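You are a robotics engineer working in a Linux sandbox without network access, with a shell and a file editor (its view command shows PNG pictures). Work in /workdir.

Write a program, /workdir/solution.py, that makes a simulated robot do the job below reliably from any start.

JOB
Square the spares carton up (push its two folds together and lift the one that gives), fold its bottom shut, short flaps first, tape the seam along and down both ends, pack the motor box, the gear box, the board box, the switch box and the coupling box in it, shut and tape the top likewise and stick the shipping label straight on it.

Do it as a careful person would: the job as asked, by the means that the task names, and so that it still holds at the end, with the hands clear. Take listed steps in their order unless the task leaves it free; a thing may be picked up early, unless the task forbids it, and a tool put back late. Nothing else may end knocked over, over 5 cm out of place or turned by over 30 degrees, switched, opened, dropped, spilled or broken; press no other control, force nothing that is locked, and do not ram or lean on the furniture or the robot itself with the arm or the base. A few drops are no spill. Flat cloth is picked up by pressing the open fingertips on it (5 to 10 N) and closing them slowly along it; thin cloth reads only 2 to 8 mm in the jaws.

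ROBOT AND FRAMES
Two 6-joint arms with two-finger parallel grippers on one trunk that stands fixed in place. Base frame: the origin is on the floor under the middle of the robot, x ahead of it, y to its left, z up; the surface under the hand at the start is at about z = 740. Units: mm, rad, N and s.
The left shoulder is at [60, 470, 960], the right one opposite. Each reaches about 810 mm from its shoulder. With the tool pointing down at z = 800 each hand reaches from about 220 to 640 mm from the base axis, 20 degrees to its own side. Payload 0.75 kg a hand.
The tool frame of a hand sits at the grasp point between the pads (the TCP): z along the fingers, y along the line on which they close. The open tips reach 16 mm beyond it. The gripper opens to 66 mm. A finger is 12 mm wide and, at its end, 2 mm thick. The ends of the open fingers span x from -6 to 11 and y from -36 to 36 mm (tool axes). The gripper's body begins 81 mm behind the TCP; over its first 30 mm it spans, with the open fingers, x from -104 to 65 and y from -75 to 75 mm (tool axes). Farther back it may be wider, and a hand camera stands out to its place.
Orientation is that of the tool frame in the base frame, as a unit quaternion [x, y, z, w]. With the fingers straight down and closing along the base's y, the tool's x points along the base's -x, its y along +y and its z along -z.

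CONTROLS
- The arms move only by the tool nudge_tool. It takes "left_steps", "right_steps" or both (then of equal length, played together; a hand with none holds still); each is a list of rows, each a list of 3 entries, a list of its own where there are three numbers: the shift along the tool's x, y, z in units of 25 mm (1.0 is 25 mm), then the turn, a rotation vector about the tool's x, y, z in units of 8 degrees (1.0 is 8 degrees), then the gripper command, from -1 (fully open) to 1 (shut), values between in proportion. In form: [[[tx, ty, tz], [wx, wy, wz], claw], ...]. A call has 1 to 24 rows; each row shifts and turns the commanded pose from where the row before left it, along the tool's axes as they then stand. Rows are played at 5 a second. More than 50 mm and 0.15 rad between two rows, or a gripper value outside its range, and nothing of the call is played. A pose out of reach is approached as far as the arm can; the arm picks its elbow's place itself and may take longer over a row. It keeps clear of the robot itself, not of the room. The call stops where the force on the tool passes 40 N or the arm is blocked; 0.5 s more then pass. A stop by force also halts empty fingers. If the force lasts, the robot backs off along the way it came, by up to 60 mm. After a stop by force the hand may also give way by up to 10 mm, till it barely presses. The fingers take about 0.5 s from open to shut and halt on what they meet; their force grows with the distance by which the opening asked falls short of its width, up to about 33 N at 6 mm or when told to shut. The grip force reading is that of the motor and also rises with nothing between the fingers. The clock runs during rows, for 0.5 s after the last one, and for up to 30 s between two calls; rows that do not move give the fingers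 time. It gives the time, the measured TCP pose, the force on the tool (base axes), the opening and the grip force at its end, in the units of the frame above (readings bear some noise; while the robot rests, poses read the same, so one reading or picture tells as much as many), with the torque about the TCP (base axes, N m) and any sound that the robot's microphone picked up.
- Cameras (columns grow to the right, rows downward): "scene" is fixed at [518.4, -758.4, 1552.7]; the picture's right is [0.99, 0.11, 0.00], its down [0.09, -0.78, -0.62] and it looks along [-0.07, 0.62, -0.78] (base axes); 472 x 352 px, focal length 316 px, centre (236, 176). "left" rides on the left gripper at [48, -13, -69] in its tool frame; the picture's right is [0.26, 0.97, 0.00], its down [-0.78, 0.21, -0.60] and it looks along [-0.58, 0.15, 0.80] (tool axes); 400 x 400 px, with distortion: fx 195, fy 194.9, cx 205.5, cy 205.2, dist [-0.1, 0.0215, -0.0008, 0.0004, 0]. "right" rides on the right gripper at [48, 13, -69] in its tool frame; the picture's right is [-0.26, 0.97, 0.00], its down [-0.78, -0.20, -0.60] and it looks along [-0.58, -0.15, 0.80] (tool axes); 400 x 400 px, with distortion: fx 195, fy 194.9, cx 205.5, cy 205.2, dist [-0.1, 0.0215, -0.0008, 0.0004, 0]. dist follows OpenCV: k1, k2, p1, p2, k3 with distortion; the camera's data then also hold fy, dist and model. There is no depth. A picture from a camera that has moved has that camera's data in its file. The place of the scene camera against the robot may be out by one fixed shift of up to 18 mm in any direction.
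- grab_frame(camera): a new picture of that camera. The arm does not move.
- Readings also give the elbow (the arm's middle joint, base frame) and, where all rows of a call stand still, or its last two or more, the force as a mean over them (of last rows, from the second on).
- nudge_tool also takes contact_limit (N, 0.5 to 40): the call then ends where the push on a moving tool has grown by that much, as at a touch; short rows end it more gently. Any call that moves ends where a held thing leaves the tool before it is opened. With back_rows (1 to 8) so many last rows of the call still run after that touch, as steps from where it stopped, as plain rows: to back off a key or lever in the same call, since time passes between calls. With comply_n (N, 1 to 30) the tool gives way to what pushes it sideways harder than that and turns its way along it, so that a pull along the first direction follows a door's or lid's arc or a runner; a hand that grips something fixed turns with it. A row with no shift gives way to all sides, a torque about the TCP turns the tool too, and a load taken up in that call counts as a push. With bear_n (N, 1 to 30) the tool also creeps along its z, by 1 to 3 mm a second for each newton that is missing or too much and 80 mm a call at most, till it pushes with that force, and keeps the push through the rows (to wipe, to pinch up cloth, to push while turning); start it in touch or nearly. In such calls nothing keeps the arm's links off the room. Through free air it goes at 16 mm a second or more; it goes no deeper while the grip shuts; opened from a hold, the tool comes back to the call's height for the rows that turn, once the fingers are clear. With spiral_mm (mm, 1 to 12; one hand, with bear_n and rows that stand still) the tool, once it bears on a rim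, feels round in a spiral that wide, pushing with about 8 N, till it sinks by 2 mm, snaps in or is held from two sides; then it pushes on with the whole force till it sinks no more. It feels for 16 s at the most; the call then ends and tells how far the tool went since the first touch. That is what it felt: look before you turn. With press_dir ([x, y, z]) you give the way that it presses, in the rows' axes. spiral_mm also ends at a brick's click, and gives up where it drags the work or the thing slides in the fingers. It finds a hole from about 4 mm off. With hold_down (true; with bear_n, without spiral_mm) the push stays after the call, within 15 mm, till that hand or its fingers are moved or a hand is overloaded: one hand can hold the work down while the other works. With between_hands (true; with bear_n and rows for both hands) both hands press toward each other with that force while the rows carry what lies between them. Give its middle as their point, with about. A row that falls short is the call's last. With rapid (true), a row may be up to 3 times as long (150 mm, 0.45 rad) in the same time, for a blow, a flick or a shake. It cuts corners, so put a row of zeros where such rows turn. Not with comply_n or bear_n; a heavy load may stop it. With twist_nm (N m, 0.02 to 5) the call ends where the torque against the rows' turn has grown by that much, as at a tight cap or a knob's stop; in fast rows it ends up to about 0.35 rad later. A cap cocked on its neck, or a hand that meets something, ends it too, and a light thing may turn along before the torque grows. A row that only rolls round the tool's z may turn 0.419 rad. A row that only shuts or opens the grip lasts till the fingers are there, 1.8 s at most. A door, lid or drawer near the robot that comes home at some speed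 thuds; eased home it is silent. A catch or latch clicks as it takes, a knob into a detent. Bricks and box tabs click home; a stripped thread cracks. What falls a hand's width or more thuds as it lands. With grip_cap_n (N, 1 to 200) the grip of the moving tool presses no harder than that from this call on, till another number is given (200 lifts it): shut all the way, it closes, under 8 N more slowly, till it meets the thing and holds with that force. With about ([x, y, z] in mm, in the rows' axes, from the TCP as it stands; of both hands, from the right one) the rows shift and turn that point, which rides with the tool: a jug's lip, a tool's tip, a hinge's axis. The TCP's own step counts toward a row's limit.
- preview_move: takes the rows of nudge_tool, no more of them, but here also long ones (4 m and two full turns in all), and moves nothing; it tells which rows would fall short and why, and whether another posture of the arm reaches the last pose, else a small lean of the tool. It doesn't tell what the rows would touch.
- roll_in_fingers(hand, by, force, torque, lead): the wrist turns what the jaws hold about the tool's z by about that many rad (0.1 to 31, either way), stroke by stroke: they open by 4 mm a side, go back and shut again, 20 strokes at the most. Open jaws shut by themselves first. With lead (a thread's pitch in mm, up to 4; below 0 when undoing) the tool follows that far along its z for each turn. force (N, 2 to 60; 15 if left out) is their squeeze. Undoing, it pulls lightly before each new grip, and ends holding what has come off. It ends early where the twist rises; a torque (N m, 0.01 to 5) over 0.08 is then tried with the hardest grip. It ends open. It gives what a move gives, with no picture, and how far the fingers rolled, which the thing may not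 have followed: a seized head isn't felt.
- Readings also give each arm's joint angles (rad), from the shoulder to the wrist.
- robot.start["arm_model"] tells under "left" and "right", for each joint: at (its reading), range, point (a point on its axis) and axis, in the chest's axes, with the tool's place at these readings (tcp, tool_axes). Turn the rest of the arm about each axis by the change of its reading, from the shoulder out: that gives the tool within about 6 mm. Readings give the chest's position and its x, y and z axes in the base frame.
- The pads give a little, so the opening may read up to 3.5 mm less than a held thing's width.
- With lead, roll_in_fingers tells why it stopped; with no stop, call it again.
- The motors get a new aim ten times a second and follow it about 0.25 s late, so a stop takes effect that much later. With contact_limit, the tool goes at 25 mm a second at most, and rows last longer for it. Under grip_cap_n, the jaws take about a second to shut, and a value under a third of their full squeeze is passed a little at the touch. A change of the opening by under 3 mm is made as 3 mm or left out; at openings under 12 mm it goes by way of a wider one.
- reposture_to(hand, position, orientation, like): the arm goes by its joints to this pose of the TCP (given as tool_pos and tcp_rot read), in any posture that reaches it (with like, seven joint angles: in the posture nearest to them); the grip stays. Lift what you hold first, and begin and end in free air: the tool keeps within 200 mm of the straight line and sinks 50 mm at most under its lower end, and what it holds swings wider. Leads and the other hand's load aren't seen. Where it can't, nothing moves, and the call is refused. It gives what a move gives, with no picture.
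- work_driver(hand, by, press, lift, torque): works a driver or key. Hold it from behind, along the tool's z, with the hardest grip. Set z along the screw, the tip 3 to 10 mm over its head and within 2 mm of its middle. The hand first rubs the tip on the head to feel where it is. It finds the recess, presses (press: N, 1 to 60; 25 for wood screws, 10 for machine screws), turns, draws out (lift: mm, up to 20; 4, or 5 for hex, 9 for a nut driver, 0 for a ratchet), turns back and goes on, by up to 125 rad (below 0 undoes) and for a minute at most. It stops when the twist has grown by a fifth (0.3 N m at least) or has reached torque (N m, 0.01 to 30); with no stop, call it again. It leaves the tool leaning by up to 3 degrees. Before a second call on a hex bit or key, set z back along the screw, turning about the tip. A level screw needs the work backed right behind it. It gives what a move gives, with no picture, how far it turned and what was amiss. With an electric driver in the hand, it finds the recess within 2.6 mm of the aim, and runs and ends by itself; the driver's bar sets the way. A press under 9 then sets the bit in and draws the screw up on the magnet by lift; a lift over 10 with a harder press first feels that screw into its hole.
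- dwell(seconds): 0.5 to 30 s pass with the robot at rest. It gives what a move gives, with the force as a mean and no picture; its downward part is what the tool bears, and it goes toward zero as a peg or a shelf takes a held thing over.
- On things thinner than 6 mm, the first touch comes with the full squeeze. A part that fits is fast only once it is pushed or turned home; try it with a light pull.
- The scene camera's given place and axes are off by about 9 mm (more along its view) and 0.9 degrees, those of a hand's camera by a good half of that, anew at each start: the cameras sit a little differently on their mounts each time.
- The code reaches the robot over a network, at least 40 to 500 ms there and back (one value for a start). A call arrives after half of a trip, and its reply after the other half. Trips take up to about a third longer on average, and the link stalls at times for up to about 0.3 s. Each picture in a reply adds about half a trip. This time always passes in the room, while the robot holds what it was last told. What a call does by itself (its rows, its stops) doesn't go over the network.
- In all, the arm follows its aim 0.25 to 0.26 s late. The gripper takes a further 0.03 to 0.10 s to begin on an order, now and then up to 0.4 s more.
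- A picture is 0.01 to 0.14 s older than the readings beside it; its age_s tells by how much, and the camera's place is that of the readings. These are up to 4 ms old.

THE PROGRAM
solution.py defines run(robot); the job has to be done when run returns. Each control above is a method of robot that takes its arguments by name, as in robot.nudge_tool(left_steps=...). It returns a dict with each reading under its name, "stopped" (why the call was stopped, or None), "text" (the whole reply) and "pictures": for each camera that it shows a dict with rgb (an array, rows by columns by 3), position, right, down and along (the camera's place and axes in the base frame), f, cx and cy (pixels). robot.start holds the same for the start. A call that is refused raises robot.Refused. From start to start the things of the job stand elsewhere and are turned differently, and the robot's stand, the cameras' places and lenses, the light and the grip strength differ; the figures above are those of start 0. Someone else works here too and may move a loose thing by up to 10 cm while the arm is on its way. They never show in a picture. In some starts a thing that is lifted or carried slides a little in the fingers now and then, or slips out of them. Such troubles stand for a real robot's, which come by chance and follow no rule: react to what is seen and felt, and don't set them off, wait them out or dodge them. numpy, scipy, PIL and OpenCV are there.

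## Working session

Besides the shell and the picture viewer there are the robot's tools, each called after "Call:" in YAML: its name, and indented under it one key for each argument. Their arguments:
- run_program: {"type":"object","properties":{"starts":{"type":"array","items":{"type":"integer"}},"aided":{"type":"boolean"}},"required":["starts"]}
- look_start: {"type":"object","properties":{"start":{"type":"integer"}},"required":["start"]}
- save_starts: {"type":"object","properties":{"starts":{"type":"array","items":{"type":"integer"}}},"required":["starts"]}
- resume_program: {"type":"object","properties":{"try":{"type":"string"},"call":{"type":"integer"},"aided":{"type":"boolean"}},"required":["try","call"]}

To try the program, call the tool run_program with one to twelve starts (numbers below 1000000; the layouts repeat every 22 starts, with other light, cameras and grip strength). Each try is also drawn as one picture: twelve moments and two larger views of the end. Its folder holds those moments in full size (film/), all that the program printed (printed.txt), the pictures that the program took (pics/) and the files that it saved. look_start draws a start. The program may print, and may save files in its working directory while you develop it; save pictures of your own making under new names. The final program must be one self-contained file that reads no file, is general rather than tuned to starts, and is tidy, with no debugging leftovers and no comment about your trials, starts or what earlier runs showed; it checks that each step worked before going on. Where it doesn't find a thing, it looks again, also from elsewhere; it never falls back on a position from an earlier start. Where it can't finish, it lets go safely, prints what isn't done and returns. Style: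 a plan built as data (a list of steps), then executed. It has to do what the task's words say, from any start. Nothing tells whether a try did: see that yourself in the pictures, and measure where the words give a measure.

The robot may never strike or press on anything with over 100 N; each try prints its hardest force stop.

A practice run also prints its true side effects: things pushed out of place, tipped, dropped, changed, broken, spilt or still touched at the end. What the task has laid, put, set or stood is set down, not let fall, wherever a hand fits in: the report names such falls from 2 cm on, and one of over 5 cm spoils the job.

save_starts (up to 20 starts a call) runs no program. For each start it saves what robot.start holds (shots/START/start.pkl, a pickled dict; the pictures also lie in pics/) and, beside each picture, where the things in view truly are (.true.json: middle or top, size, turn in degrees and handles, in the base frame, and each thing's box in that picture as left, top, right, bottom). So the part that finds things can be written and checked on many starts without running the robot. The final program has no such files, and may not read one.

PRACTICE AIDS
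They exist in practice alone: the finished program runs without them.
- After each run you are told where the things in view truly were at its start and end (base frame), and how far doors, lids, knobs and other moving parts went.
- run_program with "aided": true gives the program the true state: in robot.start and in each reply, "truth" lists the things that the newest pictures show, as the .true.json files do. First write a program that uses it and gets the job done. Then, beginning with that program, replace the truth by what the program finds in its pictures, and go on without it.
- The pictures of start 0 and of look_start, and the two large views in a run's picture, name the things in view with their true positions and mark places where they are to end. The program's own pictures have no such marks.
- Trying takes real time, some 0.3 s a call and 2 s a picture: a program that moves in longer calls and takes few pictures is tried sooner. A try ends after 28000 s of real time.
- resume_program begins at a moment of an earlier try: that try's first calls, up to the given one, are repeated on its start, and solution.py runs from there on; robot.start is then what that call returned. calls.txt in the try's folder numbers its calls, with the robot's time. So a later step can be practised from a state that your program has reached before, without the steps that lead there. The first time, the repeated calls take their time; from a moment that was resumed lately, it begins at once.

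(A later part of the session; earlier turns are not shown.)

```bash
cd /workdir; ls dev tools runs | head -200
```

```text
dev:
b.py
cl.py
e1.py
e10.py
e11.py
e12.py
e13.py
e14.py
e15.py
e16.py
e17.py
e18.py
e19.py
e2.py
e20.py
e21.py
e22.py
e23.py
e24.py
e25.py
e26.py
e27.py
e28.py
e29.py
e3.py
e30.py
e31.py
e32.py
e33.py
e4.py
e40.py
e5.py
e6.py
e7.py
e8.py
e9.py
geo.py
gunlib.py
p
stand.py
xlib.py

runs:
003_start2
004_start0
005_start0
006_start0
007_start0
010_start1
011_start1
011_start23
012_start1
013_start1
014_start1
015_start1
016_start1
017_start1
018_start1
019_start1
020_start1
021_start1
022_start1
023_start1
024_start1
025_start1
026_start1
027_start1
028_start1
029_start1
030_start1
031_start1
032_start1
033_start1
034_start1
035_start1
036_start1
037_start1
038_start1
039_start1
040_start1
041_start1
042_start1
043_start1
044_start1
045_start1
046_start1
047_start1
048_start1
049_start1
050_start1
051_start1
052_start1
053_start1
054_start1
055_start1
056_start1
057_start1
058_start1
059_start1
060_start1
061_start1
062_start1
063_start0
063_start10
063_start12
063_start15
063_start16
063_start2
063_start21
063_start5

tools:
cam.py
jerr.py
jerr2.py
jfit.py
k.py
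kfit.py
kfit2.py
kfit3.py
m.py
mont.py
plot.py
pnp.py
pnp2.py
top.py
truth.py
```

```bash
cd /workdir; cat dev/xlib.py; cat dev/cl.py; cat dev/gunlib.py
```

```text
import numpy as np, time, json, cv2
from scipy.spatial.transform import Rotation as Rot
np.set_printoptions(precision=1,suppress=True,linewidth=200)
_LOG=[];DATA=[]
def print(*a): _LOG.append(' '.join(str(x) for x in a))
HANDS=('left','right')
def unit(v):
    v=np.array(v,float);return v/np.linalg.norm(v)
def V(*a): return np.array(a,float)
def frame(z,y):
    z=unit(z);y=np.array(y,float);y=unit(y-z*(y@z));return np.column_stack([np.cross(y,z),y,z])
def framex(z,x):
    z=unit(z);x=np.array(x,float);x=unit(x-z*(x@z));return np.column_stack([x,np.cross(z,x),z])
def rot(axis,deg): return Rot.from_rotvec(unit(axis)*np.radians(deg)).as_matrix()
def rv(M): return Rot.from_matrix(M).as_rotvec()
def Rz(a): c,s=np.cos(a),np.sin(a);return np.array([[c,-s,0],[s,c,0],[0,0,1.]])
def Ry(a): c,s=np.cos(a),np.sin(a);return np.array([[c,0,s],[0,1,0],[-s,0,c]])
def Rx(a): c,s=np.cos(a),np.sin(a);return np.array([[1,0,0],[0,c,-s],[0,s,c]])
SH={'left':V(60,470,960),'right':V(60,-470,960)}
L1,L2,L3,BEND=305.9,300.,199.7,0.1974
T0=np.array([[0,0,1.],[0,1,0],[-1,0,0]])   # tool axes in last link axes (x forward)
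def fk(h,q):
    "q: 6 canonical joints (right arm signs)"
    A=Rz(q[0]);e=SH[h]+A@V(np.sin(q[1]+BEND),0,np.cos(q[1]+BEND))*L1
    F=A@Ry(q[1]+q[2]-np.pi/2);w=e+F[:,0]*L2
    G=F@Rx(q[3])@Ry(q[4])@Rx(q[5])
    return w+G[:,0]*L3,G@T0,e,w
def ik(h,p,M,flip=False):
    w=np.array(p,float)-M[:,2]*L3-SH[h];d=np.linalg.norm(w)
    q0=np.arctan2(w[1],w[0]);r=np.hypot(w[0],w[1]);a=np.arctan2(r,w[2])
    dd=min(d,L1+L2-1e-6)
    b=np.arccos((L1**2+dd**2-L2**2)/(2*L1*dd));c=np.arccos((L2**2+dd**2-L1**2)/(2*L2*dd))
    q1=a-b-BEND;q2=a+c-q1
    F=Rz(q0)@Ry(q1+q2-np.pi/2);W=F.T@M@T0.T
    q4=np.arccos(np.clip(W[0,0],-1,1));q3=np.arctan2(W[1,0],-W[2,0])
    if flip: q4=-q4;q3=(q3+2*np.pi)%(2*np.pi)-np.pi
    X=(Rx(q3)@Ry(q4)).T@W;q5=np.arctan2(X[2,1],X[1,1])
    return V(q0,q1,q2,q3,q4,q5),d
LO=V(-3.054,-1.815,0.035,-3.054,-1.833,-3.054);HI=V(3.054,1.222,3.107,3.054,2.199,3.054)
def canon(h,j):
    q=V(j[0],j[1],j[3],j[4],j[5],j[6])
    return q*V(-1,1,1,-1,1,-1) if h=='left' else q
def uncanon(h,q):
    q=q*V(-1,1,1,-1,1,-1) if h=='left' else q
    return [q[0],q[1],0.,q[2],q[3],q[4],q[5]]
class Stop(Exception): pass
OFF={'left':np.radians([.75,1.2,-1.1,-.3,2.5,1.1]),'right':np.radians([-.9,-.3,-.1,1.1,2.2,-.6])}
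def near(h,p,M,q0):
    best=None
    for f in(False,True):
        q,d=ik(h,p,M,f)
        for j in(3,5): q[j]=q0[j]+(q[j]-q0[j]+np.pi)%(2*np.pi)-np.pi
        c=np.abs(q-q0).sum()
        if best is None or c<best[0]: best=(c,q,d)
    return best[1:]
def margin(h,q,P):
    m=9.
    for (p0,M0),(p1,M1) in zip([P[0]]+P[:-1],P):
        r=rv(M0.T@M1);n=int(max(1,np.ceil(np.linalg.norm(V(*p1)-p0)/36),np.ceil(np.linalg.norm(r)/.12)))
        for i in range(1,n+1):
            q1,d=near(h,p0+(V(*p1)-p0)*i/n,M0@Rot.from_rotvec(r*i/n).as_matrix(),q)
            m=min(m,(q1-LO).min(),(HI-q1).min(),(600-d)/50,abs(q1[4])-.1,(.42-np.abs(q1-q).max())*3);q=q1
    return m
def sagband(h,q):
    g=grav(h,q);return V(0,.0023*g[1],.002*g[2],0,0,0),V(.0047,.004+.0014*abs(g[1]),.011,.004,.0025,.006)
class X:
    def __init__(s,robot,state=None):
        s.r=robot;s.last=robot.start;s.n=0;s.seen={};s.ff=1.;s.mem={}
        s.qw={h:s.q(h)+OFF[h] for h in HANDS};s.dir={h:np.zeros(6) for h in HANDS};s.bias={h:np.zeros(6) for h in HANDS}
        s.nom={h:(s.rpose(h)[0]+V(0,0,7),np.diag([-1.,1,-1])) for h in HANDS};s.g={h:-1. for h in HANDS}
        if state:
            s.nom={h:(V(*state['nom'][h][0]),Rot.from_quat(state['nom'][h][1]).as_matrix()) for h in HANDS};s.g=state['g'];s.n=state['n'];s.seen=state.get('seen',{});s.mem=state.get('mem',{})
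            for k in('qw','dir','bias'): setattr(s,k,{h:V(*state[k][h]) for h in HANDS})
        s.note(robot.start)
    @property
    def cmd(s): return {h:fk(h,s.qw[h])[:2] for h in HANDS}
    def note(s,x):
        for t in x.get('truth',[]) or []: s.seen[t['name']]=t
    def mark(s,name=''):
        print('STATE',name,json.dumps(dict(n=s.n,g=s.g,mem=s.mem,nom={h:[s.nom[h][0].tolist(),Rot.from_matrix(s.nom[h][1]).as_quat().tolist()] for h in HANDS},seen=s.seen,**{k:{h:getattr(s,k)[h].tolist() for h in HANDS} for k in('qw','dir','bias')})))
    def rpose(s,h):
        return np.array(s.last[h+'_tool_pos'],float),Rot.from_quat(s.last[h+'_tcp_rot']).as_matrix()
    def pose(s,h): return fk(h,s.q(h)+OFF[h])[:2]
    def q(s,h): return canon(h,s.last[h+'_joint angles'])
    def rep(s,hs):
        for h in hs:
            p,M=s.cmd[h];q,Q=s.pose(h)
            print(f'#{s.n} {h[0]} at',q,'e',q-p,'r',np.degrees(rv(Q@M.T)),'F',V(*s.last[h+'_contact_force']),'g',s.last[h+'_finger_gap'],s.last['stopped'] or '')
        for l in s.last['text'].split('\n'):
            if l and not any(l.startswith(k) for k in('time','left_','right_','chest','left joints','right joints')): print('   >>',l[:300])
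    def aim(s,h,p,M):
        q,d=near(h,p,M,s.qw[h])
        if d>600 or np.any(q<LO) or np.any(q>HI): print('UNREACHABLE',h,p,d,np.round(q,2).tolist());raise Stop
        if np.abs(q-s.qw[h]).max()>.45: print('SINGULAR',h,p,np.round(q,2).tolist(),np.round(s.qw[h],2).tolist());raise Stop
        s.dir[h]=np.clip(s.dir[h]+(q-s.qw[h])/.004,-1,1);s.qw[h]=q;sag,band=sagband(h,q)
        qc=q-OFF[h]-sag-s.bias[h]+s.ff*band*s.dir[h];qc[2]=max(qc[2],BEND+.2)
        return fk(h,qc)[:2]
    def resync(s,h):
        s.nom[h]=s.rpose(h);s.qw[h]=s.q(h)+OFF[h];s.dir[h]*=0
    def learn(s,h):
        "take the rest error as load"
        s.bias[h]=s.bias[h]+(s.q(h)+OFF[h]-s.qw[h])*V(0,1,1,1,1,1)
    def path(s,left=None,right=None,v=36,w=0.12,quiet=False,**kw):
        "lists of (p,M[,g]) waypoints; same length if both"
        W={h:x for h,x in(('left',left),('right',right)) if x};rows={h:[] for h in W};poses={h:[] for h in W}
        cur={h:s.cmd[h] for h in W};nom={h:s.nom[h] for h in W};keep=({h:s.qw[h] for h in W},{h:s.dir[h] for h in W})
        try:
          for k in range(len(next(iter(W.values())))):
            n=1;seg={}
            for h in W:
                p0,M0=cur[h];x=W[h][k];p=p0 if x[0] is None else V(*x[0]);M=M0 if x[1] is None else x[1]
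                if len(x)>2: s.g[h]=float(x[2])
                r=rv(M0.T@M);seg[h]=(p0,M0,p,r,s.g[h]);cur[h]=(p,M)
                n=int(max(n,np.ceil(np.linalg.norm(p-p0)/v-1e-6),np.ceil(np.linalg.norm(r)/w-1e-6)))
            for h in W:
                p0,M0,p,r,g=seg[h]
                for i in range(1,n+1):
                    a,A=s.aim(h,p0+(p-p0)*i/n,M0@Rot.from_rotvec(r*i/n).as_matrix());b,B=nom[h]
                    d=B.T@(a-b);t=rv(B.T@A);d*=min(1,49.5/(np.linalg.norm(d)+1e-9));t*=min(1,.149/(np.linalg.norm(t)+1e-9))
                    nom[h]=(b+B@d,B@Rot.from_rotvec(t).as_matrix())
                    rows[h].append([(d/25).tolist(),(t/np.radians(8)).tolist(),g]);poses[h].append(nom[h])
        except Stop:
            s.qw.update(keep[0]);s.dir.update(keep[1]);raise
        N=len(next(iter(rows.values())))
        for i in range(0,N,24):
            s.last=s.r.nudge_tool(**{h+'_steps':rows[h][i:i+24] for h in W},**kw);s.n+=1;s.note(s.last)
            for h in W: s.nom[h]=poses[h][min(i+23,N-1)]
            if s.last['stopped'] or (not quiet and i+24>=N): s.rep(W)
            if 'out of reach' in s.last['text']:
                s.rep(W);raise Stop
            if s.last['stopped']:
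                for h in W: s.resync(h)
                return s.last['stopped']
        DATA.append(dict(n=s.n,kw=kw,want={h:s.qw[h].tolist() for h in W},dir={h:s.dir[h].tolist() for h in W},read={k:v for k,v in s.last.items() if k.startswith(('left','right','stopped','time'))}))
    def jpath(s,h,Q,step=.08,**kw):
        rows=[];nom=s.nom[h];poses=[]
        for q1 in Q:
            q0=s.qw[h];q1=V(*q1);n=int(np.ceil(max(np.abs(q1-q0).max(),np.abs(q1-q0)[3:].sum()*.7,np.linalg.norm(fk(h,q1)[0]-fk(h,q0)[0])/380)/step))
            for i in range(1,n+1):
                q=q0+(q1-q0)*i/n;s.dir[h]=np.clip(s.dir[h]+(q-s.qw[h])/.004,-1,1);s.qw[h]=q;sag,band=sagband(h,q)
                qc=q-OFF[h]-sag-s.bias[h]+s.ff*band*s.dir[h]
                if abs(qc[4])<.03: continue
                a,A=fk(h,qc)[:2];b,B=nom;d=B.T@(a-b);t=rv(B.T@A);d*=min(1,49.5/(np.linalg.norm(d)+1e-9));t*=min(1,.149/(np.linalg.norm(t)+1e-9))
                nom=(b+B@d,B@Rot.from_rotvec(t).as_matrix());rows.append([(d/25).tolist(),(t/np.radians(8)).tolist(),s.g[h]]);poses.append(nom)
        for i in range(0,len(rows),24):
            s.last=s.r.nudge_tool(**{h+'_steps':rows[i:i+24]},**kw);s.n+=1;s.note(s.last);s.nom[h]=poses[min(i+23,len(rows)-1)]
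            s.rep([h]);print('   q',np.round(s.q(h)+OFF[h],2).tolist())
            if s.last['stopped'] or 'out of reach' in s.last['text']: raise Stop
    def go(s,h,p=None,M=None,g=None,**kw):
        return s.path(**{h:[(p,M) if g is None else (p,M,g)]},**kw)
    def rel(s,h,d,**kw): return s.go(h,s.cmd[h][0]+V(*d),**kw)
    def grip(s,h,g,**kw): return s.path(**{h:[(None,None,g)]*3},**kw)
    def repost(s,h,p,M,flip=False):
        q,d=ik(h,p,M,flip);s.qw[h]=q;s.dir[h]*=0;a,A=s.aim(h,p,M)
        s.last=s.r.reposture_to(hand=h,position=list(map(float,a)),orientation=Rot.from_matrix(A).as_quat().tolist(),like=list(map(float,uncanon(h,q))));s.n+=1
        s.nom[h]=(a,A);s.rep([h])
    def enter(s,h,poses,g=None,**kw):
        "go to poses[0] in a posture from which all the poses can be followed"
        P=[x[:2] for x in poses];m=margin(h,s.qw[h],[s.cmd[h]]+P)
        if m>.1: return s.go(h,*P[0],g,**kw)
        ms=[margin(h,ik(h,*P[0],f)[0],P) for f in(0,1)];print('  posture margins',round(m,2),np.round(ms,2).tolist())
        if max(ms)<0: raise Stop
        s.repost(h,*P[0],bool(np.argmax(ms)))
        if g is not None and g!=s.g[h]: s.grip(h,g,quiet=True)
    def pic(s,c,name=None):
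        x=s.r.grab_frame(camera=c);s.n+=1;s.note(x);s.fresh={t['name']:t for t in x.get('truth',[]) or []}
        p=x['pictures'][c]
        for l in x['text'].split('\n'):
            if 'heard' in l: print('   >> (pic)',l)
        if name:
            cv2.imwrite(f'{name}.png',p['rgb'][...,::-1])
            d={k:(v.tolist() if hasattr(v,'tolist') else v) for k,v in p.items() if k!='rgb'}
            d['est']={h:[a.tolist() for a in s.pose(h)] for h in HANDS};d['truth']=x.get('truth');d['read']={k:v for k,v in s.last.items() if k.startswith(('left','right'))}
            json.dump(d,open(f'{name}.json','w'))
        return p
    def carton(s,tag=''):
        print('  carton',tag,'; '.join((f"{t['name'][14:].replace('bottom flap','B').replace('top flap','T')} {t['now']:.0f}" if 'now' in t else f"{t['name'][14:]} {t.get('centre',t.get('top'))} yaw {t['yaw']} tilt {t.get('tilt')}") for n,t in sorted(s.fresh.items()) if n.startswith('spares') and 'inside' not in n and abs(t.get('now',9))>1.5))
CAM={'left':V(48,-13,-69),'right':V(48,13,-69)}
def look(h,eye,target,up):
    "tool pose with the camera at eye and target seen 15 deg off tool z toward -x; tool x near 'up'"
    M=framex(unit(V(*target)-V(*eye)),up)@Ry(np.radians(8))
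    return V(*eye)-M@CAM[h],M

def view(h,target,dist,dirn,q0=None):
    "best tool pose that sees target from about direction dirn (unit vector from target to eye)"
    best=None;dirn=unit(dirn);eye=V(*target)+dirn*dist
    for tilt in(15,25,35):
        for roll in range(0,360,15):
            a=framex(-dirn,[0.01,0.02,-1] if abs(dirn[2])<.9 else [-1,0,0])@Rz(np.radians(roll))
            M=a@Ry(np.radians(tilt));p=eye-M@CAM[h];q,d=ik(h,p,M)
            c=max(0,d-585)*.3+abs(q[3])+.5*abs(q[5])+10*np.sum(np.maximum(0,q-HI+.2)+np.maximum(0,LO+.2-q))+abs(tilt-20)*.02
            low=min((p+M@V(a_,b_,c_))[2] for a_,b_,c_ in[(0,36,16),(0,-36,16),(65,75,-81),(65,-75,-81),(-104,30,-100),(-104,-30,-100)])
            c+=max(0,760-low)
            if best is None or c<best[0]: best=(c,p,M)
    return best[1],best[2]
def run(robot):
    x=X(robot,STATE)
    try: main(x)
    except Stop: print('stopped')
    except robot.Refused as e: print('REFUSED',e)
    except Exception:
        import traceback;print(traceback.format_exc())
    x.mark('end');json.dump(DATA,open('data.json','w'));open('log.txt','w').write('\n'.join(_LOG)+'\n')
def jac(h,q):
    p,M,e,w=fk(h,q);A=Rz(q[0]);F=A@Ry(q[1]+q[2]-np.pi/2);G=F@Rx(q[3])
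    ax=[V(0,0,1),A[:,1],A[:,1],F[:,0],G[:,1],M[:,2]];pt=[SH[h],SH[h],e,w,w,w]
    return np.array([np.r_[np.cross(a,p-o)/1000,a] for a,o in zip(ax,pt)]).T
def grav(h,q):
    p,M,e,w=fk(h,q);A=Rz(q[0]);F=A@Ry(q[1]+q[2]-np.pi/2);G=F@Rx(q[3])
    ax=[V(0,0,1),A[:,1],A[:,1],F[:,0],G[:,1],M[:,2]];pt=[SH[h],SH[h],e,w,w,w]
    t=np.zeros(6)
    for c,mass,n in(((SH[h]+e)/2+.2*(e-SH[h]),.8,2),((e+w)/2,.75,3),(w+M[:,2]*75,.85,6)):
        for j in range(n): t[j]+=np.cross(c-pt[j],V(0,0,-9.81*mass))@ax[j]/1000
    return t

Z=V(0,0,1)
def tip(p,M,x=0,y=0): return V(*p)-M@V(x,y,16)
def toward(az,el):
    a,e=np.radians([az,el]);return V(np.cos(a)*np.cos(e),np.sin(a)*np.cos(e),-np.sin(e))
class Box:
    def __init__(s,x,top=188):
        T=x.seen;a,b=(V(*T['spares carton '+n+' bottom flap']['pivot']) for n in('left','right'))
        s.c=(a+b)/2;s.c[2]=740;s.d=unit((a-b)*V(1,1,0));s.l=np.cross(s.d,Z);s.top=top;s.P=np.degrees(np.arctan2(s.d[1],s.d[0]))
        print('  box',s.c,round(s.P,1))
    def at(s,a,b,z): return s.c+s.d*a+s.l*b+Z*z
    def hand(s,a,b,z,zd,zl,xdir,g,fin=0):
        ax=-unit(Z+s.d*np.tan(np.radians(zd))+s.l*np.tan(np.radians(zl)));M=framex(ax,xdir)
        y=fin*np.sign(M[:,1]@s.d)*(16.5*(1-g)+2)
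        return tip(s.at(a,b,z),M,0,y),M,g
    def side(s,a,b,z,az,el,g,sg=1,fin=0):
        M=framex(toward(s.P+az+180,el),Z*sg);y=fin*np.sign(M[:,1]@s.l)*(16.5*(1-g)+2)
        return tip(s.at(a,b,z),M,0,y),M,g
    def arc(s,a,r): a=np.radians(a);return 120-r*np.sin(a)+5*np.cos(a),s.top-4+r*np.cos(a)+5*np.sin(a)
    def larc(s,a,r): a=np.radians(a);return 85-r*np.sin(a)+5*np.cos(a),s.top+r*np.cos(a)+5*np.sin(a)
    def pinch(s,n,a,b,lean,sx,g,r=70,dz=0):
        "pinch flap n at fold angle a; b along crease (l for short, d for long flaps); lean toward +b; tool x toward sx*b"
        o,e,z,t={'N':(s.d,122,s.top-4,s.l),'F':(-s.d,122,s.top-4,s.l),'L':(s.l,87,s.top,s.d),'R':(-s.l,87,s.top,s.d)}[n]
        a,k=np.radians([a,lean]);up=Z*np.cos(a)-o*np.sin(a)
        return s.c+o*e+Z*(z+dz)+t*b+up*r,framex(-(up*np.cos(k)+t*np.sin(k)),t*sx),g
def lbox(x):
    B=Box(x);t=x.seen['spares carton back bottom flap'];B.d=-unit(V(*t['axis'])*V(1,1,0));B.d*=np.sign(B.d[1]);B.l=np.cross(B.d,Z)
    B.c=V(*t['pivot'])-B.l*85;B.c[2]=740;print('  box',B.c,B.d*100);return B
def mkbox(c,P,top=188):
    s=Box.__new__(Box);s.c=V(*c,740);s.P=P;P=np.radians(P);s.d=V(np.cos(P),np.sin(P),0);s.l=np.cross(s.d,Z);s.top=top;return s
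def _upper(s,n,a,t,b,lean,sx,gap,r=56,dz=0):
    "tool turned by t like a pinch; the outer fingertip lies on the flap (angle a) at radius r"
    M=s.pinch(n,t,b,lean,sx,1)[1];p,Ma,_=s.pinch(n,a,b,0,sx,1,r,dz);o={'N':s.d,'F':-s.d,'L':s.l,'R':-s.l}[n]
    out=lambda a:o*np.cos(np.radians(a))+Z*np.sin(np.radians(a))
    return p+out(a)*2-M@V(0,np.sign(M[:,1]@out(t))*gap/2,16),M,1-gap/33
def _straddle(s,n,b,z,gap,ll,xs,ui=None):
    o={'N':s.d,'F':-s.d}[n];M=framex(-unit(Z+s.l*np.tan(np.radians(ll))),s.l*xs)
    return tip(s.c+o*(126-gap/2 if ui is None else ui+gap/2)+s.l*b+Z*(s.top-4+z),M),M,1-gap/33
Box.upper=_upper;Box.straddle=_straddle
def _edge(s,a,b,z,az,el,xs=-1):
    M=framex(toward(s.P+az+180,el),np.cross(toward(s.P+az,0),Z)*xs);return tip(s.at(a,b,z),M),M,1
Box.edge=_edge
TILT=np.radians(36)
MG=frame([np.sin(TILT),0,-np.cos(TILT)],[0,1,0]);PG=V(-48,-17,-3)   # tool in gun frame
ROLLER=V(141.5,-50.5,0)
def gunG(P,psi):
    a,s=np.radians([P,psi]);d=V(np.cos(a),np.sin(a),0);gx=-(d*np.cos(s)+Z*np.sin(s));gy=-d*np.sin(s)+Z*np.cos(s)
    return np.column_stack([gx,gy,np.cross(gx,gy)])
def gun(p,P,psi):
    "tool pose for roller centre at p, pull azimuth P, handle elevation psi"
    G=gunG(P,psi);return V(*p)+G@(PG-ROLLER),G@MG
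def gtruth(x,B):
    t=x.fresh.get('red tape gun')
    if not t: print('  no gun in view');return
    c,hd=V(*t['centre']),V(*t['handles'][0]);v=hd-c
    psi=np.degrees(np.arctan2(v[2],v@B.d))+10.4;G=gunG(B.P,psi);r=c+G@ROLLER-V(0,0,0);r=r-B.l*(v@B.l)*1.5-B.c
    print('  gun roller u %.0f b %.0f z %.0f psi %.1f yaw %s tilt %s'%(r@B.d,r@B.l,r[2],psi,t['yaw'],t['tilt']))
    for k,t in x.fresh.items():
        if not any(w in k for w in('spares','box','label','leaflet','gun')): print('  ',t)
```

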